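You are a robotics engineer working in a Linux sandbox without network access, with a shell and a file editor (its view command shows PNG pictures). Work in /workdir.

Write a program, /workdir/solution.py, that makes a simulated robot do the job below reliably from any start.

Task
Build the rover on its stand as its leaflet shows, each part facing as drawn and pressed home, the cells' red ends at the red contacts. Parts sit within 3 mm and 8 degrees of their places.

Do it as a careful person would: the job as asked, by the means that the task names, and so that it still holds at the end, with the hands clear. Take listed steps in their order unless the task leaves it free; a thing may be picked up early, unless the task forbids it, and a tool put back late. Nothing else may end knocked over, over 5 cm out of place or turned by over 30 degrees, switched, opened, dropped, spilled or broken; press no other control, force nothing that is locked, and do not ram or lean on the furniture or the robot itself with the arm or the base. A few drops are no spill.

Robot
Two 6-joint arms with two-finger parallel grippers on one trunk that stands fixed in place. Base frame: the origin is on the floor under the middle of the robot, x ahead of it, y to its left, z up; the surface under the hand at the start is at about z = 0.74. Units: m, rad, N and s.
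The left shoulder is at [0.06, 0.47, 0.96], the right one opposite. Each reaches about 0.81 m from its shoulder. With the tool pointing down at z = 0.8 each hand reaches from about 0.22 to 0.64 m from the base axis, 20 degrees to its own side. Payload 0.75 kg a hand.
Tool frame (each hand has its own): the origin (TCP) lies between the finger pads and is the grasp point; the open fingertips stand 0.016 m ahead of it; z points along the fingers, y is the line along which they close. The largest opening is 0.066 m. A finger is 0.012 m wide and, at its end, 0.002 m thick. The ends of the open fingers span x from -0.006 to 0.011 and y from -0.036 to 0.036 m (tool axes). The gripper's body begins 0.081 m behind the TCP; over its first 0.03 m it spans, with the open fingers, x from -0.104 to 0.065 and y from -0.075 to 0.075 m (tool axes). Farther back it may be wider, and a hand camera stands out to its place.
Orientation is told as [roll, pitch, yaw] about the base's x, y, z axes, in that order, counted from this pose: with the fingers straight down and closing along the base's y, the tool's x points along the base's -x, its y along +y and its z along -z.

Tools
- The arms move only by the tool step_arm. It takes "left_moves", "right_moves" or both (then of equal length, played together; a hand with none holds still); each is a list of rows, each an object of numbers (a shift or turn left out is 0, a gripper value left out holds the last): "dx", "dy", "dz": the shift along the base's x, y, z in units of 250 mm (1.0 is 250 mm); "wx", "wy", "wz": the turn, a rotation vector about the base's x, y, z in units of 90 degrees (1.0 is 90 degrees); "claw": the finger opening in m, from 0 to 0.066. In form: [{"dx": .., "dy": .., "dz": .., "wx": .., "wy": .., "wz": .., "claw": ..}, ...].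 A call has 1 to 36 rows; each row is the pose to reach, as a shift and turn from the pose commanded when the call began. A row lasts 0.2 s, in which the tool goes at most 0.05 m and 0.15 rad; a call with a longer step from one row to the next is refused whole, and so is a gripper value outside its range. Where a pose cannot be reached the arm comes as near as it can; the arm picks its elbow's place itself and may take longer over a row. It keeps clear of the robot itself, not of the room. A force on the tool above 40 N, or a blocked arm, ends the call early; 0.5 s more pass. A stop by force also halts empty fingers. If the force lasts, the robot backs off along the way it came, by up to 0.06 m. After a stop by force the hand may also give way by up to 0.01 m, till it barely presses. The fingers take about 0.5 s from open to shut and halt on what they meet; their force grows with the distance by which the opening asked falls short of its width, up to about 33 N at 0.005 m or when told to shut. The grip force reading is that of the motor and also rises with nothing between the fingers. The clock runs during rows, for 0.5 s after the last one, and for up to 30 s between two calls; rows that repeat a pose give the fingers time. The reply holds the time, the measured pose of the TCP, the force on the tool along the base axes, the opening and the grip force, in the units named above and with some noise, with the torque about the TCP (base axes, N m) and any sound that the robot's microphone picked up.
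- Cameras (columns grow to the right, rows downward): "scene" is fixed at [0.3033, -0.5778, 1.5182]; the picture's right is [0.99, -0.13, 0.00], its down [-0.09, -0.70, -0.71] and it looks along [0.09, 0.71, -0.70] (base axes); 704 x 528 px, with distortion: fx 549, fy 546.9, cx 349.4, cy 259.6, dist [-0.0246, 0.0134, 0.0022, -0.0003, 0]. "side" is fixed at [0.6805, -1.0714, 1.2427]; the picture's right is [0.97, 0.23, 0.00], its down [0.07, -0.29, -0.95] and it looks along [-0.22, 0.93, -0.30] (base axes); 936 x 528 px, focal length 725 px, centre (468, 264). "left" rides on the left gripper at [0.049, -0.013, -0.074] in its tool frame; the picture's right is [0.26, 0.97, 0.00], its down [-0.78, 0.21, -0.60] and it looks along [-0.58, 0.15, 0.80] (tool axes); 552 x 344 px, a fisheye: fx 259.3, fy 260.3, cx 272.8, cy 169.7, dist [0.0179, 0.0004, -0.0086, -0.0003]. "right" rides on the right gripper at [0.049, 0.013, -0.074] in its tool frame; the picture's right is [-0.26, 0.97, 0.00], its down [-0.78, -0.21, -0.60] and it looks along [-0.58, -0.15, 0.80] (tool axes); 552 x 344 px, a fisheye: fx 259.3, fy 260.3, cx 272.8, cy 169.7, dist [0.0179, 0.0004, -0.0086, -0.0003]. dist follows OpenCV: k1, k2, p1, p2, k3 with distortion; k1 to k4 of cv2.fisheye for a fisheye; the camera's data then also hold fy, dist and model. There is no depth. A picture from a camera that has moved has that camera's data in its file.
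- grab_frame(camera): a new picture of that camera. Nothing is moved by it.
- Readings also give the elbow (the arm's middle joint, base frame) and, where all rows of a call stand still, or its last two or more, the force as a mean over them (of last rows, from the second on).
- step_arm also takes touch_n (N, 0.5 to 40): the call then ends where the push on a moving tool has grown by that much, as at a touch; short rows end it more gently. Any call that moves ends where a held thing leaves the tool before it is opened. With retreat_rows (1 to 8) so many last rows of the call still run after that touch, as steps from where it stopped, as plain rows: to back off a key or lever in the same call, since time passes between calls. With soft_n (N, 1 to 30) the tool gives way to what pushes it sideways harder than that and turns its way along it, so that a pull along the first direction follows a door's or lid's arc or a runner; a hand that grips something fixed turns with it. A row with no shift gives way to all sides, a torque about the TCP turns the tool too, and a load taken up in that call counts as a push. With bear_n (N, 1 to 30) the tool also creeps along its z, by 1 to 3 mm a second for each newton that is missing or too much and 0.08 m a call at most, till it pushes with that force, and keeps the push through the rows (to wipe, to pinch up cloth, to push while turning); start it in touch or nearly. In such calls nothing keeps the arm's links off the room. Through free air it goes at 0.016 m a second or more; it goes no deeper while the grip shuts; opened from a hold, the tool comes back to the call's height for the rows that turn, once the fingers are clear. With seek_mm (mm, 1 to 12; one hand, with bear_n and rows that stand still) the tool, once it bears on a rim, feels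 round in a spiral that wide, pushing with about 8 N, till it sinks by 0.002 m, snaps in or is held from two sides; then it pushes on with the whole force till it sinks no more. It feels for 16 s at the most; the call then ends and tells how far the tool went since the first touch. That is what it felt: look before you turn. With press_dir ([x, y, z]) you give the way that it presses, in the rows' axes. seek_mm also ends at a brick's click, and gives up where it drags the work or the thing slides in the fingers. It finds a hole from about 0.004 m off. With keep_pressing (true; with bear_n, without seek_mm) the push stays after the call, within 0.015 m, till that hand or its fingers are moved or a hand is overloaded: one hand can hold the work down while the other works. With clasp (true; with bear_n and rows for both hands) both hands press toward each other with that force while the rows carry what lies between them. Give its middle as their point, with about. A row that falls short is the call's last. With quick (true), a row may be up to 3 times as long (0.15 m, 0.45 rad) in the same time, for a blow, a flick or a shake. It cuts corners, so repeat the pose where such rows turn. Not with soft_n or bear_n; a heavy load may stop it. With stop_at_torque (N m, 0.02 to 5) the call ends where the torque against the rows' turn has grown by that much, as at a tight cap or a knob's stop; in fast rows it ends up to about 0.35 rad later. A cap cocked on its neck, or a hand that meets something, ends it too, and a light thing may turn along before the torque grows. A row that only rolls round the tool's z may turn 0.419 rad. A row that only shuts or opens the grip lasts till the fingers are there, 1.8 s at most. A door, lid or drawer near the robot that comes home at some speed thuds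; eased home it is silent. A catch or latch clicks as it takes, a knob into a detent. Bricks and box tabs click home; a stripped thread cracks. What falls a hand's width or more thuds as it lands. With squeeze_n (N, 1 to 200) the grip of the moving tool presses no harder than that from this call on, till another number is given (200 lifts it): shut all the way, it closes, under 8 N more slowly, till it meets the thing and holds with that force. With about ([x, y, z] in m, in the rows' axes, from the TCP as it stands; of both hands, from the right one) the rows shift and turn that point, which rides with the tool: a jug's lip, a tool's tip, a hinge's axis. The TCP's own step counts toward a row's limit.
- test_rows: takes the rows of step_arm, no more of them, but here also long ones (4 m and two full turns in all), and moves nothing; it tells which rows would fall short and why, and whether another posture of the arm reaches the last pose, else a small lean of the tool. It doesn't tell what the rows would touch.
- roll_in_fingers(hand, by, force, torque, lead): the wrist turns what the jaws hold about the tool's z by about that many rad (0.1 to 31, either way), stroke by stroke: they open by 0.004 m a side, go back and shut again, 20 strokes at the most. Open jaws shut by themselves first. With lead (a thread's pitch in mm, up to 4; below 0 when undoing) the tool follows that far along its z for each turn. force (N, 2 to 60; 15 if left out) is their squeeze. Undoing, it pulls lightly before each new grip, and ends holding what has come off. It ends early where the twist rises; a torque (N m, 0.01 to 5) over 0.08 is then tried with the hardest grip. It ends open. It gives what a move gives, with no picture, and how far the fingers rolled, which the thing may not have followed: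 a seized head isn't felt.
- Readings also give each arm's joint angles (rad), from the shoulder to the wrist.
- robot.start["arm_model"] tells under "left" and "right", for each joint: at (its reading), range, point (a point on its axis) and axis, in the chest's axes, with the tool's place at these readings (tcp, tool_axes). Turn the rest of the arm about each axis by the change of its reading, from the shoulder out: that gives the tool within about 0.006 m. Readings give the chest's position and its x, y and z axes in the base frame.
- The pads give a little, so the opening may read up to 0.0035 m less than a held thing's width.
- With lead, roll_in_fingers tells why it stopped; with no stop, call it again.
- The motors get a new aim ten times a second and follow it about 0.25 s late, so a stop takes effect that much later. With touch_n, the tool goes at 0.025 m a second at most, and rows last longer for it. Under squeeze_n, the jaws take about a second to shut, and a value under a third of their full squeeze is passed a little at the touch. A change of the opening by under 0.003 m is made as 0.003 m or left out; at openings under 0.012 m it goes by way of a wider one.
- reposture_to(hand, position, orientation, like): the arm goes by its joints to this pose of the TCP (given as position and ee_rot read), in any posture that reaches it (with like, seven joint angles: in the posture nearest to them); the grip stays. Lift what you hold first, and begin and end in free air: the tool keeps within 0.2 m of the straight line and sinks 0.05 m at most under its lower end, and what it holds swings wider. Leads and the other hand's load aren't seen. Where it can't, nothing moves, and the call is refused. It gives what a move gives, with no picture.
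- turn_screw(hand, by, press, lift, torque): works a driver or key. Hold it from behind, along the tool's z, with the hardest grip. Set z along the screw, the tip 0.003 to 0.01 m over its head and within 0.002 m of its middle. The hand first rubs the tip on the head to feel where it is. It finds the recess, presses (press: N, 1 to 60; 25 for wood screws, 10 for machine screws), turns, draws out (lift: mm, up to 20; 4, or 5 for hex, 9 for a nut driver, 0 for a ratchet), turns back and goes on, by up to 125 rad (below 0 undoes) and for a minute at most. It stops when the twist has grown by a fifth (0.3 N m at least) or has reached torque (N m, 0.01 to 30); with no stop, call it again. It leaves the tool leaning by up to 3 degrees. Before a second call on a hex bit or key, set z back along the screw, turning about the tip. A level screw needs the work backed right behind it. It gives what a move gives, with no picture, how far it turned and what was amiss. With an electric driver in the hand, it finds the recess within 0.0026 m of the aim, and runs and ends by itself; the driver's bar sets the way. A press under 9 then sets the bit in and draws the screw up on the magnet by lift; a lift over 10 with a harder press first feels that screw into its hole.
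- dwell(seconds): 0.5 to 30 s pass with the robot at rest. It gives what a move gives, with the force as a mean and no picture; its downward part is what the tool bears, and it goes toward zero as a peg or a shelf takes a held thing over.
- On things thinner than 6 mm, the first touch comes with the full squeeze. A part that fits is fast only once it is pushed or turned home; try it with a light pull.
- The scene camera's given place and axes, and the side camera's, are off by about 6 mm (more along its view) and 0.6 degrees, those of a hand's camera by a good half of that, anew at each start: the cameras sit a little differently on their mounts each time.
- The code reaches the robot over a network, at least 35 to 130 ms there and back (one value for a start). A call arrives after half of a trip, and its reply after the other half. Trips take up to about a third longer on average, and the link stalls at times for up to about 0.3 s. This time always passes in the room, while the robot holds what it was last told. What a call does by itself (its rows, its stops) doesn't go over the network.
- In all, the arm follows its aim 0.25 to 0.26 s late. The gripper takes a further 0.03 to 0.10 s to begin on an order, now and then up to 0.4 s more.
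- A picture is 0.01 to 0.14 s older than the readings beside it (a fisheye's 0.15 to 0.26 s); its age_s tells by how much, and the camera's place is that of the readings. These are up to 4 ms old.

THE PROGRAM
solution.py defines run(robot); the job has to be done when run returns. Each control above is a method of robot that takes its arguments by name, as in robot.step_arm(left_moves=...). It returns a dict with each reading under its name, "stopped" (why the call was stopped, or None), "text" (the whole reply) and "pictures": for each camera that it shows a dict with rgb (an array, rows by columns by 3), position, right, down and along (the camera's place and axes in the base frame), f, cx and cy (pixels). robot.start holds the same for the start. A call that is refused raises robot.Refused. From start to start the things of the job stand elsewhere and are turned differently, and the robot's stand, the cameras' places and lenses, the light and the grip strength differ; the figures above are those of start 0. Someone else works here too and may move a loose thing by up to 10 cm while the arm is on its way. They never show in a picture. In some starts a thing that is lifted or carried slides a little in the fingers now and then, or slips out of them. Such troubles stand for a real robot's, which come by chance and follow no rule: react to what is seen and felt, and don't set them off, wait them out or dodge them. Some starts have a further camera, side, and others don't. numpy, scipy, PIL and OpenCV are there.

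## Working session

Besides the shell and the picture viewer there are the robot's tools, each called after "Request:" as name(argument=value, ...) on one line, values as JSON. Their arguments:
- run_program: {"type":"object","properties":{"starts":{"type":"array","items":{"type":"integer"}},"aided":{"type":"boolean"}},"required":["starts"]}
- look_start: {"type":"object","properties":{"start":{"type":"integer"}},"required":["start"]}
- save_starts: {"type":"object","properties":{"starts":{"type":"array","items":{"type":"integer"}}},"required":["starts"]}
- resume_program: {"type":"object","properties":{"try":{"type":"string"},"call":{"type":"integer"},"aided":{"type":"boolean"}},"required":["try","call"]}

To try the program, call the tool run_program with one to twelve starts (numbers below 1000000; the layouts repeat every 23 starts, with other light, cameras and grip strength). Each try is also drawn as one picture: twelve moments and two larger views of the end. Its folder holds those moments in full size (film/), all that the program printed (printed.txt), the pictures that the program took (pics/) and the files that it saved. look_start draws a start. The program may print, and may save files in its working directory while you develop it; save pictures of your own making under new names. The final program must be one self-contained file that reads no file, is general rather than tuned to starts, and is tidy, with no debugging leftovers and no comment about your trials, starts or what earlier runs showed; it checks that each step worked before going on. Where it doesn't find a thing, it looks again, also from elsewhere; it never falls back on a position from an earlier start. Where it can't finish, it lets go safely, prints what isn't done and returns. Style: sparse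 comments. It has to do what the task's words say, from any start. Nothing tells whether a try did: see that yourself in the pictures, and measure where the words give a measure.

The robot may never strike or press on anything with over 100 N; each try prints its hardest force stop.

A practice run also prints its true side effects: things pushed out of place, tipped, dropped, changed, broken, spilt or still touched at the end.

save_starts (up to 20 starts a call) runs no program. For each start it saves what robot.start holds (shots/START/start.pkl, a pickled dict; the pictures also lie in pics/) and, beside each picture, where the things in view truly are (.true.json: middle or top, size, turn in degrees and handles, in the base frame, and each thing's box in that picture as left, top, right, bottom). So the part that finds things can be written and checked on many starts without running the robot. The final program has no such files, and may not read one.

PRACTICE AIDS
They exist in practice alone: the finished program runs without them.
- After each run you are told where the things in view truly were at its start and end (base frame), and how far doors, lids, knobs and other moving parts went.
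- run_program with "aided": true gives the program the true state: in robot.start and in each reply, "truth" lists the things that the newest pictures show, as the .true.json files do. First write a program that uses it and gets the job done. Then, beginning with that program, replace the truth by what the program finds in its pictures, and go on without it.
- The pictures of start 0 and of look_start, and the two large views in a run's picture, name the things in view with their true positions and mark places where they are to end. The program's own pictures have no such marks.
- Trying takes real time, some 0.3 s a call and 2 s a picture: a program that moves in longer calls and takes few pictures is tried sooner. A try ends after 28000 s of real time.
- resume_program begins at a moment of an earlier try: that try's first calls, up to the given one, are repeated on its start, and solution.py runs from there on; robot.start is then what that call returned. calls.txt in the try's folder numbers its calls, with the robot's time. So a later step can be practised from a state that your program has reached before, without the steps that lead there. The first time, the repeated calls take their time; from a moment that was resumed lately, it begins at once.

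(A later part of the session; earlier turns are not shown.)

```bash
cd /workdir && cat src/g_parts.py src/h_search.py
```

```text
# ---------------------------------------------------------------- parts

class Kind:
    """A kind of part: its shape, telling colours, the side it lies safely on, where to pinch it and its symmetry."""

    def __init__(self, solids, keys, underside, pinches, turns=1, axis=EZ, flips=False):
        self.shape, self.keys, self.axis, self.round = Shape(solids, 0.7), keys, axis, turns > 4
        self.pinches = pinches
        shape = self.shape
        self.symmetries = np.array([pose(shape.middle, rot(axis * 2 * np.pi * k / turns) @ flip) @ pose(-shape.middle)
                                    for flip in [np.eye(3), rot(EZ * np.pi)][:1 + flips] for k in range(turns)])
        self.tip = self.symmetries[:, :3, 3].mean(0)
        self.skin = shape.points[np.argsort(shape.lot)[:70]]
        self.corners = shape.vertices[ConvexHull(shape.vertices).vertices]
        mass = shape.halves.prod(1)
        self.centre = mass @ shape.centres / mass.sum()
        planes = hull(self.corners)[0]
        heights = -(planes[:, :3] @ self.centre + planes[:, 3])
        self.downs = np.array([n for n, h in zip(planes[:, :3], heights) if (planes[:, :3] @ n * h - heights).max() < 1e-3])
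        self.rests = []
        for down in self.downs:
            if all((self.symmetries[:, :3, :3] @ down @ R[2]).min() > -0.98 for R in self.rests):
                self.rests.append(swing(down, -EZ))
        self.lying = self.laid(swing(self.downs[np.argmax(self.downs @ underside)], -EZ), np.zeros(3))

    def grasps(self):
        return Grasps(self)

    def lowest(self, Ts):
        return (Ts[..., 2, :3] @ self.corners.T).min(-1) + Ts[..., 2, 3]

    def laid(self, R, spot, floor=0.0):
        """Poses with the given rotations, their middle over a spot and their lowest point on a floor."""
        Ts = poses(spot - R @ self.shape.middle, R)
        Ts[..., 2, 3] += floor - self.lowest(Ts)
        return Ts

    def unrest(self, Ts):
        """How far poses are from lying flat on the mat, from 0 to 1."""
        tilt = np.arccos(np.clip((-Ts[:, 2, :3] @ self.downs.T).max(1), -1, 1))
        return 1 - np.exp(-(tilt / (10 * DEG)) ** 2 - (self.lowest(Ts) / 5) ** 2)

    def gap(self, A, B):
        """Shift of the middle and turn from pose A to pose B, symmetry aside."""
        traces = np.einsum("ij,kij->k", A[:3, :3].T @ B[:3, :3], self.symmetries[:, :3, :3])
        turn = np.arccos(np.clip((traces.max() - 1) / 2, -1, 1))
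        if self.round:
            cosine = (A[:3, :3] @ self.axis) @ (B[:3, :3] @ self.axis)
            turn = np.arccos(min(1, abs(cosine) if len(self.symmetries) > 24 else max(cosine, -1)))
        return np.linalg.norm(apply(A, self.shape.middle) - apply(B, self.shape.middle)), turn

    def distinct(self, Ts, count, shift, turn):
        kept = []
        for T in Ts:
            if len(kept) < count and all((np.array(self.gap(K, T)) > (shift, turn * DEG)).any() for K in kept):
                kept.append(T)
        return np.array(kept)

    def scorer(self, pictures, spot, reach):
        clues = [Clues(picture, spot, self.shape.radius + reach) for picture in pictures]
        support = supporter(self.shape, clues, 1.0 if self.keys else 2.0)
        return lambda Ts, spread: (support(Ts, spread) - 0.12 * self.unrest(Ts)
                                   - 0.05 * np.maximum(-self.lowest(Ts) - 2 - spread / 2, 0))

    def guesses(self, score, spot, doubt, known=()):
        """Likely poses of a loose part whose middle is about doubt mm from a spot; the best comes first."""
        R = (about(2, np.arange(36) * 10 * DEG)[:, None] @ np.array(self.rests)).reshape(-1, 3, 3)
        R = np.concatenate([np.resize(R, (1300, 3, 3)), Rotation.random(900, random_state=RANDOM).as_matrix()])
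        Ts = self.laid(R, spot + RANDOM.normal(size=(len(R), 3)) * doubt * 0.6)
        lift = np.maximum(spot[2] - Ts[:, 2, :3] @ self.shape.middle - Ts[:, 2, 3], 0)
        Ts[:, 2, 3] += lift * (RANDOM.random(len(Ts)) < 0.4)
        size = max(2.5, self.shape.radius / 6)
        Ts = self.distinct(Ts[np.argsort(-score(Ts, max(size, doubt / 2)))[:200]], 14, 2.5 * size, 28)
        Ts = np.concatenate([Ts, np.reshape(known, (-1, 4, 4))])
        turn = min(14, 400 / self.shape.radius)
        Ts = anneal(score, Ts, self.shape.middle, size * np.array([1, 0.8, 0.6, 0.5]), turn * np.array([1, 0.8, 0.6, 0.5]))[0]
        return anneal(score, self.distinct(Ts, 6, size, 15), self.shape.middle, size * np.array([0.5, 0.4, 0.3, 0.2, 0.15]),
                      turn * np.array([0.5, 0.4, 0.3, 0.2, 0.15]), 36)


PAD = np.array([1.8, 0, 11.0])


class Grasps:
    """Tool poses in a part's frame that pinch it, with their widths and costs."""

    def __init__(self, kind):
        Ts, widths, costs, family = map(np.concatenate, zip(*itertools.starmap(self.pinching, kind.pinches)))
        centres, radii = hand_at(Ts, widths + 6)
        free = clearance([(kind.shape, pose())], centres, radii, 3) > 0
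        self.Ts, self.widths, self.costs = Ts[free], widths[free], costs[free]
        self.family = np.unique(family[free], axis=0, return_inverse=True)[1].ravel()
        self.laying = lying_cost(kind, self.Ts, self.widths)

    @staticmethod
    def pinching(axis, centre, half, cost):
        """Grasps across a block: from all round, at several spots and depths."""
        closing, half = np.eye(3)["xyz".index(axis)], np.array(half, float)
        u, v = np.eye(3)[closing == 0]
        spots = [np.linspace(-1, 1, n) * (h - 3) if n > 1 else [0] for h in (half @ u, half @ v) for n in [min(int(h / 5.5) * 2 + 1, 5)]]
        angle, flip, a, b, back = np.array(list(itertools.product(range(0, 360, 15), (-1, 1), *spots, (0, 1.2, 2.4, 3.6)))).T
        y, z = np.outer(flip, closing), np.outer(np.cos(angle * DEG), u) + np.outer(np.sin(angle * DEG), v)
        R = np.stack([np.cross(y, z), y, z], -1)
        pads = np.outer(a, u) + np.outer(b, v) - back[:, None] * z
        patch = np.array([(i, 0, k) for i in range(-4, 5, 2) for k in range(-4, 5, 2)]) @ R.transpose(0, 2, 1) + pads[:, None]
        overlap = np.clip((half - np.abs(patch)) / 2 + 0.5, 0, 1)[..., closing == 0].prod(2).mean(1)
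        overlap /= overlap.max()
        family = np.c_[angle // 30, flip, (pads + centre + back[:, None] * z) // 14, np.abs(y)]
        found = poses(pads + centre - R @ PAD, R), np.full(len(R), 2 * half @ closing), cost + 0.12 * back + 1.5 * (1 - overlap), family
        return [x[overlap > 0.4] for x in found]

    def best(self, costs, count):
        """Indices of the cheapest grasps that differ from each other."""
        order = np.argsort(costs)[:np.isfinite(costs).sum()]
        return order[np.sort(np.unique(self.family[order], return_index=True)[1])][:count]


def tightness(room):
    return np.where(room > 0.2, 1.5 * np.exp(-np.abs(room)), np.inf)


def lying_cost(kind, Ts, widths):
    """What it costs to set a part down on the mat, or take it from there, with each grasp."""
    centres, radii = hand_at(Ts, widths + 6)
    up = (kind.lying @ kind.symmetries)[:, 2]
    up = np.unique(up.round(3), axis=0)
    return np.min([tightness((centres @ row[:3] + row[3] - radii).min(1)) + 2 * (1 + Ts[:, :3, 2] @ row[:3]) for row in up], 0)


# A pinch is a closing axis, the middle and half sizes of the block between the fingers, and a cost.
KINDS = {
    "cell": Kind(cell(), ("lime",), -EZ, [("x", (0, 0, 9), (9, 11, 4), 0)], 24, EY),
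    "wheel": Kind(wheel(), ("yellow",), EY, [("x", (0, 0, 0), (27.7, 8, 4), 0), ("y", (0, 0, 21), (5.4, 10, 5), 0.5)], 24, EY, True),
    "computer": Kind(computer(), ("green",), -EZ, [
        ("y", (35.5, 0, 9.1), (8.4, 15.2, 7.5), 0.3), ("x", (35.5, 0, 9.1), (8.4, 10, 7.5), 0.6),
        ("y", (-27, 0, 5.6), (4.6, 14.7, 4), 0.5), ("x", (-27, 0, 5.6), (4.6, 10, 4), 0.5),
        ("y", (6, 0, 3.9), (5, 12.2, 2.3), 1), ("x", (6, 0, 3.9), (12.2, 5, 2.3), 1),
        ("z", (0, 22, 0.8), (25, 5, 0.8), 2.5), ("z", (0, -22, 0.8), (25, 5, 0.8), 2.5)]),
    "bumper": Kind(bumper(), ("red",), EX, [("x", (0, 0, 14), (6, 40, 6), 0), ("z", (0, 33, 14), (6, 13, 6), 0.3),
                                            ("z", (0, -33, 14), (6, 13, 6), 0.3)], 2),
    "motor board": Kind(motor_board(), ("red", "blue"), -EX, [
        ("y", (0, 0, 8.3), (12, 20, 0.8), 0.5), ("y", (-7, 0, 13.5), (4.3, 19.3, 5.2), 0.3),
        ("x", (-7, 0, 14), (4.3, 5, 4.7), 0.5), ("x", (0, 0, 8.3), (12, 14, 0.8), 0.7),
        ("z", (7, 0, 8.7), (4, 5, 1.2), 2), ("y", (0, 0, 3.7), (2.2, 12.5, 3.7), 0.7)]),
    "range sensor": Kind(range_sensor(), ("teal",), -EX, [
        ("y", (0, 0, 21.5), (1.2, 22.5, 10.5), 0), ("x", (-6.2, 13, 21.8), (7.4, 5.4, 5.4), 0.3),
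        ("x", (-6.2, -13, 21.8), (7.4, 5.4, 5.4), 0.3), ("y", (0, 0, 5.4), (1.2, 5, 5.4), 1)]),
    "fuse": Kind(fuse(), ("pink",), EX, [("y", (0, 0, 13.5), (2.5, 9.5, 6.5), 0), ("x", (0, 0, 13.5), (2.5, 5, 6.5), 0),
                                         ("z", (0, 0, 10), (2.5, 7, 10), 1.5)], 2),
    "heat sink": Kind(heat_sink(), ("copper",), -EZ, [("y", (0, 0, 8), (10, 10, 8), 0), ("z", (0, 0, 8), (10, 10, 8), 1)], 4),
    "lamp": Kind(lamp(), ("orange",), -EZ, [("y", (0, 0, 14), (4, 7, 6), 0), ("y", (0, 0, 4), (3, 3.5, 4), 1.5)], 24),
    "scanner": Kind(scanner(), ("white",), -EZ, [("y", (0, 0, 23), (4, 21, 11), 0), ("y", (0, 0, 6), (4, 6, 5.4), 1.5)], 24),
    "mast": Kind(mast(), (), -EX, [("y", (0, 0, 43), (5.4, 6.6, 28), 0), ("x", (0, 0, 43), (8, 5.4, 28), 0),
                                   ("y", (-2, 0, 88), (10.9, 17, 13), 0.1), ("x", (-2, 0, 98), (11, 10, 4), 0.8)]),
}


class Part:
    """T is where it lies, None while that isn't known; grip is its pose in its holder's tool frame."""

    def __init__(self, name):
        self.name, self.kind = name, KINDS[name]
        self.shape, self.skin = self.kind.shape, self.kind.skin
        self.T = self.holder = self.grip = self.width = self.seat = None
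        self.views, self.dismissed, self.likeness, self.pressed = [], [], 0.0, 0

    @property
    def middle(self):
        return apply(self.T, self.shape.middle)


class Seat:
    """A part's place on the chassis: how high above it the part meets the rim and is surely in, and where to press it."""

    def __init__(self, name, at, depth, inside, tops, push=-EZ):
        self.name, self.T, self.depth, self.inside, self.tops, self.push = name, pose(at), depth, inside, tops, push


SEATS = [Seat("cell", (x, 0, 56.5), 16, 10, [(0, 0, 18)]) for x in (24.0, -9.8)]
SEATS += [Seat("fuse", (63.6, -28.8, 56.4), 7, 4.2, [(0, 0, 20)])]
SEATS += [Seat("lamp", (-58.55, y, 55.4), 8, 4.8, [(0, 0, 24)]) for y in (-30.75, 30.75)]
SEATS += [Seat("computer", (7.1, 0, 81.5), 6, 2.8, [(6, 0, 2.4), (-12, 0, 1.6)]),
          Seat("heat sink", (13.1, 0, 83.9), 4, 1.8, [(0, 0, 16)]),
          Seat("motor board", (-19.9, 0, 83.6), 7.5, 4.3, [(1, 0, 9.1), (-4.5, 5, 18.7), (-4.5, -5, 18.7)]),
          Seat("scanner", (86.6, 0, 65.5), 12, 8, [(-2, 0, 36)]),
          Seat("bumper", (-104.25, 0, 55.05), 8, 4.8, [(0, 0, 20)]),
          Seat("range sensor", (-81.4, 0, 58.4), 11, 7, [(0, 0, 32)]),
          Seat("mast", (-55.55, 0, 56.45), 12, 8, [(0, 0, 102)])]
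SEATS += [Seat("wheel", (x, side * 56.7, 40.7), 12, 7, [(0, side * 9, 7)], -side * EY) for side in (-1, 1) for x in (59.0, -44.5)]
RACKED = {"cell": [pose((x, 159.8, 4)) for x in (-75.7, -115.7)], "wheel": [pose((92.2, 171 + 46 * k, 31.7)) for k in range(4)]}


# ---------------------------------------------------------------- finding parts

LOOKOUTS = [(-90, 110), (-90, 300), (150, 320), (170, 120), (-90, -130), (-70, -340), (190, -340), (190, -130)]
FAINTEST = 0.25


class Missing(Trouble):
    """A part isn't where it was thought to be."""


def visibility(picture, points):
    pixels = picture.project(points)
    return np.mean(picture.inside(pixels) & (sample(picture.backdrop[0], pixels) > np.linalg.norm(points - picture.T[:3, 3], axis=1) - 12))


class Chart:
    """Gathers the hints of several pictures on a grid over the bench."""

    def __init__(self, pictures, easel):
        z, x, y = np.meshgrid((5, 15, 30, 66, 92), np.arange(-216, 341, 4.0), np.arange(-432, 433, 4.0), indexing="ij")
        self.pictures, self.points, self.size, self.rays = pictures, np.c_[x.ravel(), y.ravel(), z.ravel()], z.shape, []
        index = np.flatnonzero((np.abs(self.points[:, :2]) < (125, 60)).all(1) | (self.points[:, 2] < 50))
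        index = index[clearance(easel, self.points[index, None] * (1, 1, 0), np.zeros(1), 5) > 4]
        self.weight = np.full(len(self.points), 0.4)
        for picture in pictures:
            pixels, reach = picture.project(self.points[index]), np.linalg.norm(self.points[index] - picture.T[:3, 3], axis=1)
            shown = picture.inside(pixels) & (sample(picture.backdrop[0], pixels) > reach - 15) & (picture.focal[0] / reach > 0.45)
            self.rays.append((index[shown], pixels[shown], np.minimum(picture.focal[0] / reach[shown], 1)))
            self.weight[index[shown]] += self.rays[-1][2]

    def spots(self, kind, taken, count):
        """Places where the pictures agree on a kind's colours, or on unexplained edges; best first."""
        value, points = np.zeros(len(self.points)), self.points
        for picture, (index, pixels, weight) in zip(self.pictures, self.rays):
            hint = picture.hint(kind.keys)
            for shape, T in taken:
                corners = picture.project(apply(T, shape.vertices))
                if picture.inside(corners).any() and np.ptp(corners, axis=0).max() < 400:
                    outline = cv2.convexHull(corners.round().astype(np.int32))
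                    cv2.polylines(cv2.fillConvexPoly(hint, outline, 0), [outline], True, 0, 7)
            value[index] += weight * np.sqrt(sample(hint, pixels))
        value = (value / self.weight) ** 2 * (1 - points[:, 2] / 400)
        value = np.ravel([cv2.GaussianBlur(layer, (0, 0), kind.shape.radius / 16 + 0.3) for layer in value.reshape(self.size)])
        found, top = [], value.max()
        while len(found) < count and value.max() > max(0.15 * top, 0.003):
            found.append(points[value.argmax()])
            value[np.linalg.norm(points[:, :2] - found[-1][:2], axis=1) < kind.shape.radius + 8] = 0
        return found


class Finder(Bench):
    """Finds the parts and keeps track of them."""

    def refreshed(self, picture, *but):
        return picture.posed(picture.T, self.bodies(*but) + picture.hands)

    def witnesses(self, pictures, spot, part):
        """The pictures that show a spot best, with all else that is known drawn in."""
        points = spot + sphere_points(30) * (1, 1, 0.2) * part.shape.radius
        worth = [visibility(p, points) ** 2 * p.focal[0] / np.linalg.norm(spot - p.T[:3, 3]) for p in pictures]
        return [self.refreshed(pictures[k], part) for k in np.argsort(worth)[:-5:-1] if worth[k] > 0.25 * max(worth)]

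    def identify(self, part, chart):
        """Searches a chart's pictures for a part; gives the support for the place found."""
        kind, pictures, best = part.kind, chart.pictures, 0.12
        taken = [(other.shape, other.T) for other in self.parts if other.T is not None and not other.holder] + part.dismissed
        for T in RACKED.get(part.name, ()):
            spot = apply(T, part.shape.middle)
            views = self.witnesses(pictures, spot, part)
            if views and all(apart(T, other)[0] > 15 for _, other in taken) and kind.scorer(views, spot, 10)(T[None], 3)[0] > FAINTEST:
                part.T = T
                return 1.0
        for spot in chart.spots(kind, taken, 6):
            views = self.witnesses(pictures, spot, part)
            if views:
                Ts, scores = kind.guesses(kind.scorer(views, spot, 35), spot, 4 + part.shape.radius / 4)
                if scores[0] > best:
                    part.T, best = Ts[0], scores[0]
                dbg("identify", part.name, spot, scores[:2], len(views))
            if best > 0.8:
                break
        return best

    def confirm(self, part, chart, support):
        """Takes a close look where a part was seen only faintly, and at the next likeliest places if it isn't there."""
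        for _ in range(3):
            if part.T is None or support > 0.55:
                return
            try:
                return self.examine(part)
            except Missing:
                part.T = None
                support = self.identify(part, chart)
            except Trouble:
                return
        part.T = part.T if support > 0.55 else None

    def lost(self):
        return sorted((part for part in self.parts if part.T is None and not part.holder), key=lambda part: list(KINDS).index(part.name))

    def observer(self, spot, distance, **wishes):
        """Brings the hand that has the better view of a spot there."""
        costs = [self.viewpoints(arm, spot, distance, **wishes)[1][0] + 1.5 * self.parked(arm) + 100 * bool(arm.load) for arm in self.arms]
        arm = self.arms[np.argmin(costs)]
        self.park(self.other(arm))
        self.go_to_view(arm, spot, distance, **wishes)
        return arm

    def survey(self, near=None, pictures=()):
        """Looks for the parts whose place isn't known: round a spot first, then all over the bench."""
        rounds = [(LOOKOUTS, 75), (np.array(LOOKOUTS[::-1]) + (25, 20), 55)]
        if near is not None:
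            rounds.insert(0, ([near[:2] + offset for offset in ((0, 40), (0, -40))], 65))
        margin, self.margin = self.margin, 45
        for spots, elevation in rounds:
            pictures = list(pictures)
            for spot in spots:
                try:
                    arm = self.observer(np.r_[spot, 10], 290, elevation=elevation, unlike=[p.T[:3, 3] for p in pictures[-1:]])
                    pictures.append(self.look(arm))
                except Trouble:
                    continue
            for arm in self.arms:
                self.park(arm)
            chart = Chart(pictures + [self.overview()], self.easel)
            for part, support in [(part, self.identify(part, chart)) for part in self.lost()]:
                self.confirm(part, chart, support)
            if not self.lost():
                break
        self.margin = margin

    def examine(self, part):
        """Looks at a loose part from close by and fixes its pose."""
        spot, part.views = part.middle, []
        for elevation in (70, 45, 50):
            arm = self.observer(spot, 120 + part.shape.radius, elevation=elevation, unlike=[p.T[:3, 3] for p in part.views], but=[part])
            part.views.append(self.look(arm, part))
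            if len(part.views) > 1:
                Ts, scores = part.kind.guesses(part.kind.scorer(part.views, spot, 20), spot, 6, [part.T])
                rival = [s for T, s in zip(Ts, scores) if part.kind.gap(Ts[0], T)[1] > 25 * DEG]
                dbg("examine", part.name, scores[:3], rival[:1], part.kind.gap(part.T, Ts[0]))
                if scores[0] > 0.5 and max(rival, default=0) < 0.9 * scores[0]:
                    break
        if scores[0] < (0.4 if part.kind.keys else 0.28):
            part.dismissed = part.dismissed[-2:] + [(part.shape, part.T)]
            raise Missing(f"the {part.name} isn't where it was seen")
        part.T = fit_edges(part.shape, Ts[0], [(p, p.bodies) for p in part.views], belief(4, 6), (6, 4, 2), gap=2, slack=0.8)[0]

    def sunk(self, part):
        """How far a part seems to lie below or above what it stands on, where that is an error of sight."""
        feet = apply(part.T, part.kind.corners)
        feet = feet[feet[:, 2] < feet[:, 2].min() + 1]
        gaps = np.array([cast(self.bodies(part), foot + 4.5 * EZ, -EZ[None])[0][0] - 4.5 for foot in feet])
        gaps = gaps[gaps < 2.5]
        return np.median(gaps) if len(gaps) else min(feet[0, 2], 0)

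    @staticmethod
    def match(part, T, pictures, shift, turn, R=np.eye(3)):
        """A part's pose in some pictures, near T by these errors along the axes R, and the support for it."""
        shape, middle = part.shape, apply(T, part.shape.middle)
        prior, M = belief(shift, turn, R), lever(middle - T[:3, 3])
        clues = [Clues(picture, middle, shape.radius + 3 * np.max(shift)) for picture in pictures]
        support = supporter(shape, clues, 1.0 if part.kind.keys else 2.0)

        def score(Ts, spread):
            steps = np.c_[Ts[:, :3, :3] @ shape.middle + Ts[:, :3, 3] - middle, Rotation.from_matrix(Ts[:, :3, :3] @ T[:3, :3].T).as_rotvec()]
            return support(Ts, spread) - 0.01 * ((steps @ prior) * steps).sum(1)

        scale = np.array([1, 0.7, 0.5, 0.3, 0.2])
        Ts, scores = anneal(score, np.array([T] * 3), shape.middle, scale * np.max(shift), scale * np.max(turn), 50)
        found, _, outlines = fit_edges(shape, Ts[0], [(p, p.bodies) for p in pictures], M.T @ prior @ M, (5, 3, 2), T, 2, 0.3)
        dbg_match(part, T, found, pictures, outlines, scores[0])
        return found, scores[0]
```

```bash
cd /workdir && cat src/i_plan.py
```

```text
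# ---------------------------------------------------------------- planning

HANDOVER, RELAY, DETOUR, SKEW = 6.0, 5.0, 25.0, 0.14
SKEWS = [(0, 0)], [(15, 0), (-15, 0), (0, 12), (0, -12)], [(a, b) for a in (-24, 0, 24) for b in (-18, 0, 18) if a or b]
OPEN, RELEASE, STANDOFF = 9.0, 4.0, 35.0
BACK = pose((0, 0, -STANDOFF))


def hardship(arm, Ts, widths, opening, obstacles, also=(), slack=0.0):
    """How awkward and how tight each tool pose is; inf where it, or it shifted in these ways, can't be taken."""
    shape = Ts.shape[:-2]
    Ts, widths = Ts.reshape(-1, 4, 4), np.broadcast_to(widths, shape).ravel()
    index = np.flatnonzero(Ts[:, 2, 3] - 110 * Ts[:, 2, 2] > 25)
    cost, q = np.full(len(Ts), np.inf), np.zeros((len(Ts), 6))
    q[index], cost[index] = arm.strain(Ts[index])
    for shift in also:
        index = np.flatnonzero(np.isfinite(cost))
        cost[index] += 0.2 * arm.strain(poses(Ts[index, :3, 3] + shift, Ts[index, :3, :3]))[1]
    for T in arm.shunned:
        cost += 3 * np.exp(-(length(Ts[:, :3, 3] - T[:3, 3]) / 25) ** 2 - 2 * ((Ts[:, :3, :3] - T[:3, :3]) ** 2).sum((1, 2)))
    room = np.full(len(Ts), 5.0)
    for extra in (None, *{opening, 0}):
        index = np.flatnonzero(np.isfinite(cost) & (room > 0))
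        for k in np.array_split(index, len(index) // 3000 + 1):
            spheres = arm.limb(q[k]) if extra is None else hand_at(Ts[k], widths[k] + extra, arm.side)
            room[k] = np.minimum(room[k], clearance(obstacles, *spheres, 5) + slack)
    return (cost + tightness(room)).reshape(shape)


def skewed(Ts, skew):
    """Tool poses turned about their pads, by angles about the vertical and about the level line across the jaws."""
    R = about(2, np.full(Ts.shape[:-2], skew[0] * DEG))
    if skew[1]:
        across = unit(np.cross(Ts[..., :3, 1], EZ)).reshape(-1, 3)
        R = R @ Rotation.from_rotvec(across * skew[1] * DEG).as_matrix().reshape(R.shape)
    R = R @ Ts[..., :3, :3]
    return poses(Ts[..., :3, :3] @ PAD + Ts[..., :3, 3] - R @ PAD, R)


def touches(arm, spots, costs, way, obstacles, avoid=None):
    """Tool poses that press the shut fingertips on one of the spots, the points that touch and the costs; best first."""
    R = np.array([swing(EZ, d) for d in sphere_points(400) if d @ way > 0.4])[:, None] @ about(2, np.arange(12) * np.pi / 6)
    R = np.tile(R.reshape(-1, 3, 3), (len(spots), 1, 1))
    spots, costs = (np.repeat(x, len(R) // len(x), 0) for x in (spots, costs))
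    tips = (1.8, 0, 16) + (4.9, 2.1, 0) * np.clip(6 * way @ R, -1, 1)
    Ts = poses(spots - (R @ tips[..., None])[..., 0], R)
    costs = costs + (np.arccos(np.clip(R[..., 2] @ way, -1, 1)) / (45 * DEG)) ** 2
    costs += hardship(arm, poses(Ts[:, :3, 3] - 3 * way, R), 0.0, 0, obstacles, [-30 * way, 25 * way])
    some = np.flatnonzero(np.isfinite(costs))
    if avoid and len(some):
        room = np.minimum(*(sphere_gap(*spheres, *avoid) for spheres in (hand_at(Ts[some], 0.0, arm.side), arm.limb(arm.strain(Ts[some])[0]))))
        costs[some] += 3 * tightness((room - 15) / 25 + 0.2)
    some = np.argsort(costs)[:np.isfinite(costs).sum()]
    return Ts[some], tips[some], costs[some]


class Plan:
    """What each grasp of a part costs each arm on the way to a seat, regrasps included."""

    def __init__(self, bench, part, seat):
        self.bench, self.part, self.seat = bench, part, seat
        self.kind, self.grasps = part.kind, part.kind.grasps
        self.values = {arm: self.seating(arm, self.grasps.Ts, self.grasps.widths).min(1) for arm in bench.arms}
        self.sweeps = 0

    def seating(self, arm, Gs, widths, slack=0.0):
        """The cost of seating the part with each grasp, in each of its like poses."""
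        seat, goal = self.seat, self.bench.rover @ self.seat.T
        Ts = goal @ self.kind.symmetries @ Gs[:, None]
        reach = Ts[..., :3, :3] @ PAD + Ts[..., :3, 3] - apply(goal, self.kind.tip)
        moment, lean = np.cross(reach, seat.push), np.arccos(np.clip(Ts[..., :3, 2] @ seat.push, -1, 1))
        cost = (0.1 * np.abs((moment * Ts[..., :3, 1]).sum(-1)) + 0.04 * length(moment) + (lean / (48 * DEG)) ** 2
                + 0.03 * np.maximum(np.abs(reach @ seat.push) - 30, 0))
        shifts = [-(seat.depth + 25) * seat.push, (10 - 15 * seat.push[2]) * seat.push]
        return cost + hardship(arm, Ts, widths[:, None], RELEASE, self.bench.obstacles(self.part), shifts, slack + self.bench.leeway / 2)

    def worth(self, arm):
        return self.values[arm] + self.grasps.costs

    def takers(self, arm, G, width):
        """Grasps with which the other arm could take the part over: costs, indices and poses in the part's frame."""
        taker, grasps, symmetries = self.bench.other(arm), self.grasps, self.kind.symmetries
        index = grasps.best(self.worth(taker), 600 // len(symmetries))
        index = np.union1d(index, np.argsort(self.worth(taker))[:600 // len(symmetries)])
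        Gs, index = (symmetries @ grasps.Ts[index, None]).reshape(-1, 4, 4), index.repeat(len(symmetries))
        facing = Gs[:, :3, 2] @ G[:3, 2]
        cost = HANDOVER + self.worth(taker)[index] + 1.5 * (1 + facing) ** 2
        keep = np.flatnonzero(np.isfinite(cost) & (facing < 0.3))
        keep = keep[np.argsort(cost[keep])[:250]]
        mine, sizes = hand_at(np.array([G, G]), np.array([width - 2, width + RELEASE]), arm.side)
        room = sphere_gap(*hand_at(Gs[keep], grasps.widths[index[keep]] + OPEN / 2, taker.side), mine.reshape(-1, 3), np.tile(sizes, 2) + 2)
        cost = cost[keep] + tightness(room / 3)
        order = np.argsort(cost)[:np.isfinite(cost).sum()]
        return cost[order], index[keep[order]], Gs[keep[order]]

    def lying_value(self):
        return RELAY + min((self.worth(arm) + self.grasps.laying).min() for arm in self.values)

    def sweep(self, favourites):
        """Allows for one more regrasp."""
        lying, updates = self.lying_value(), {}
        for arm, values in self.values.items():
            updates[arm] = np.minimum(values, lying + self.grasps.laying)
            spread = self.grasps.best(self.grasps.costs + self.grasps.laying, 24)
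            for k in np.union1d(self.grasps.best(favourites[arm], 24), spread):
                if updates[arm][k] > HANDOVER + self.worth(self.bench.other(arm)).min():
                    updates[arm][k] = self.takers(arm, self.grasps.Ts[k], self.grasps.widths[k])[0].min(initial=updates[arm][k])
        self.values, self.sweeps = updates, self.sweeps + 1

    def reaching(self, arm, Ts, widths, opening):
        """What it costs to bring the open fingers from the standoff to each tool pose."""
        obstacles, widths = self.bench.obstacles(self.part), np.broadcast_to(widths, Ts.shape[:-2])
        cost = hardship(arm, Ts, widths, opening, obstacles, [25 * EZ], self.bench.leeway)
        for share in (1, 0.4):
            ok = np.isfinite(cost)
            cost[ok] += 0.2 * hardship(arm, Ts[ok] @ pose(share * BACK[:3, 3]), widths[ok] + opening, 0, obstacles, (), self.bench.leeway)
        return cost

    def picking(self, arm, T, index, skew=(0, 0)):
        """What it costs to take the part from pose T with these grasps, in each of its like poses."""
        Ts = skewed(T @ self.kind.symmetries @ self.grasps.Ts[index, None], skew)
        cost = self.reaching(arm, Ts, self.grasps.widths[index, None], OPEN + 0.3 * np.abs(skew).sum())
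        return cost + 1 + Ts[..., 2, 2] + SKEW * np.abs(skew) @ (1, 1.5)

    def hidden(self, arm, T):
        """The share of the part that the hand's camera can't see from the standoff of a tool pose."""
        eye = (T @ BACK @ arm.mount)[:3, 3]
        sight = apply(self.part.T, self.kind.skin) - eye
        return np.mean(cast(self.bench.bodies(self.part), eye, unit(sight))[0] < length(sight) - 3)

    def picks(self):
        """The ways to pick the part up, best first: cost, arm, grasp, its width and its skew."""
        everything, found = np.arange(len(self.grasps.Ts)), []
        for skews in SKEWS:
            if min((cost.min() for *_, cost in found), default=np.inf) > 3:
                found += [(arm, skew, self.picking(arm, self.part.T, everything, skew)) for arm in self.values for skew in skews]
        favourites = {arm: np.min([cost.min(1) for other, _, cost in found if other is arm], 0) + self.grasps.costs for arm in self.values}
        least = min(favourites[arm].min() for arm in self.values) + min(self.worth(arm).min() for arm in self.values)
        while self.sweeps < 3 and min((favourites[arm] + self.values[arm]).min() for arm in self.values) > least + RELAY * (self.sweeps + 1) + 3 * self.sweeps:
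            self.sweep(favourites)
        ways = []
        for arm, skew, cost in found:
            # A grasp with no known way onward still gets the part out to where it can be laid down.
            total = cost + np.minimum(self.worth(arm), self.grasps.costs + DETOUR)[:, None]
            for k in self.grasps.best(total.min(1), 12):
                for like in np.argsort(total[k])[:np.isfinite(total[k]).sum()][:7:3]:
                    ways.append((total[k, like], arm, self.kind.symmetries[like] @ self.grasps.Ts[k], self.grasps.widths[k], skew))
        ways = [(cost + 8 * self.hidden(arm, skewed(self.part.T @ G, skew)) ** 2, arm, G, width, skew)
                for cost, arm, G, width, skew in sorted(ways, key=lambda way: way[0])[:60]]
        return sorted(ways, key=lambda way: way[0])

    def meetings(self, arm, G, width):
        """Poses of the part in the air at which the other arm can take it, with that arm's grasp; best first."""
        taker, obstacles, found = self.bench.other(arm), self.bench.obstacles(self.part), []
        costs, index, Gs = self.takers(arm, G, width)
        middle = (arm.chain.shoulder + taker.chain.shoulder) / 2 * (1, 1, 0)
        Ts = poses(middle + RANDOM.uniform((230, -200, 70), (380, 200, 260), (6000, 3)), Rotation.random(6000, random_state=RANDOM).as_matrix())
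        Ts = Ts @ pose(-apply(G, PAD))
        own = arm.strain(Ts @ G)[1] + (Ts @ G)[:, 2, 3] / 200
        Ts, own = Ts[np.isfinite(own)], own[np.isfinite(own)]
        for k in np.sort(np.unique(self.grasps.family[index], return_index=True)[1])[:6]:
            wide = self.grasps.widths[index[k]]
            cost = costs[k] + own + taker.strain(Ts @ Gs[k])[1] + taker.strain(Ts @ Gs[k] @ BACK)[1]
            some = np.argsort(cost)[:min(60, np.isfinite(cost).sum())]
            for hand, grasp, gap in ((arm, G, width), (taker, Gs[k], wide)):
                centres, radii = hand_at(Ts[some] @ grasp, gap + OPEN, hand.side)
                cost[some] += tightness(clearance(obstacles, centres, radii + 25) / 10) + hardship(hand, Ts[some] @ grasp @ BACK, gap, OPEN, obstacles)
            found += [(cost[j], Ts[j], Gs[k], wide) for j in some if np.isfinite(cost[j])]
        return sorted(found, key=lambda way: way[0])

    def lay_downs(self, arm, G, width, flat=True):
        """Costs of leaving the part on a free spot of the mat, on its safe side or on any, and these poses."""
        kind, others = self.kind, [body for body in self.bench.obstacles(self.part) if body[0] is not BENCH]
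        spots = RANDOM.uniform((-165, -360, 0), (250, 360, 0), (900, 3))
        spots = spots[clearance(others, spots[:, None] + 5 * EZ, np.ones(1), 80) > self.part.shape.radius + 8]
        spots = spots[RANDOM.integers(len(spots), size=3000)]
        if flat:
            Ts = poses(spots, about(2, RANDOM.uniform(0, 2 * np.pi, len(spots)))) @ kind.lying
            Ts = Ts @ kind.symmetries[RANDOM.integers(len(kind.symmetries), size=len(Ts))]
        else:
            Ts = kind.laid(Rotation.random(len(spots), random_state=RANDOM).as_matrix(), spots)
        cost = self.reaching(arm, Ts @ G, width, OPEN) + np.maximum(np.abs(spots[:, :2] - (20, 0)) - (140, 290), 0).sum(1) / 30
        cost += (not flat) * (Ts[:, 2, :3] @ kind.centre + Ts[:, 2, 3]) / 3
        return cost[np.isfinite(cost)][:300], Ts[np.isfinite(cost)][:300]

    def relays(self, arm, G, width):
        """Poses on the mat in which to leave the part for a better grasp, with their costs; best first."""
        cost, Ts = self.lay_downs(arm, G, width)
        onward = np.full(len(Ts), np.inf)
        for taker in self.values:
            index = self.grasps.best(self.worth(taker) + self.grasps.laying, 12)
            tools = Ts[:, None, None] @ self.kind.symmetries @ self.grasps.Ts[index, None]
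            rough = taker.strain(tools)[1] + 2 * (1 + tools[..., 2, 2]) + np.where(tools[..., 2, 2] < -0.6, 0, np.inf)
            rough = (rough.min(2) + self.worth(taker)[index]).min(1, initial=np.inf)
            for j in np.argsort(cost + rough)[:min(12, np.isfinite(rough).sum())]:
                onward[j] = min(onward[j], (self.picking(taker, Ts[j], index).min(1) + self.worth(taker)[index]).min())
        cost = RELAY + cost + onward
        return [(cost[j], Ts[j]) for j in np.argsort(cost)[:np.isfinite(cost).sum()]]
```

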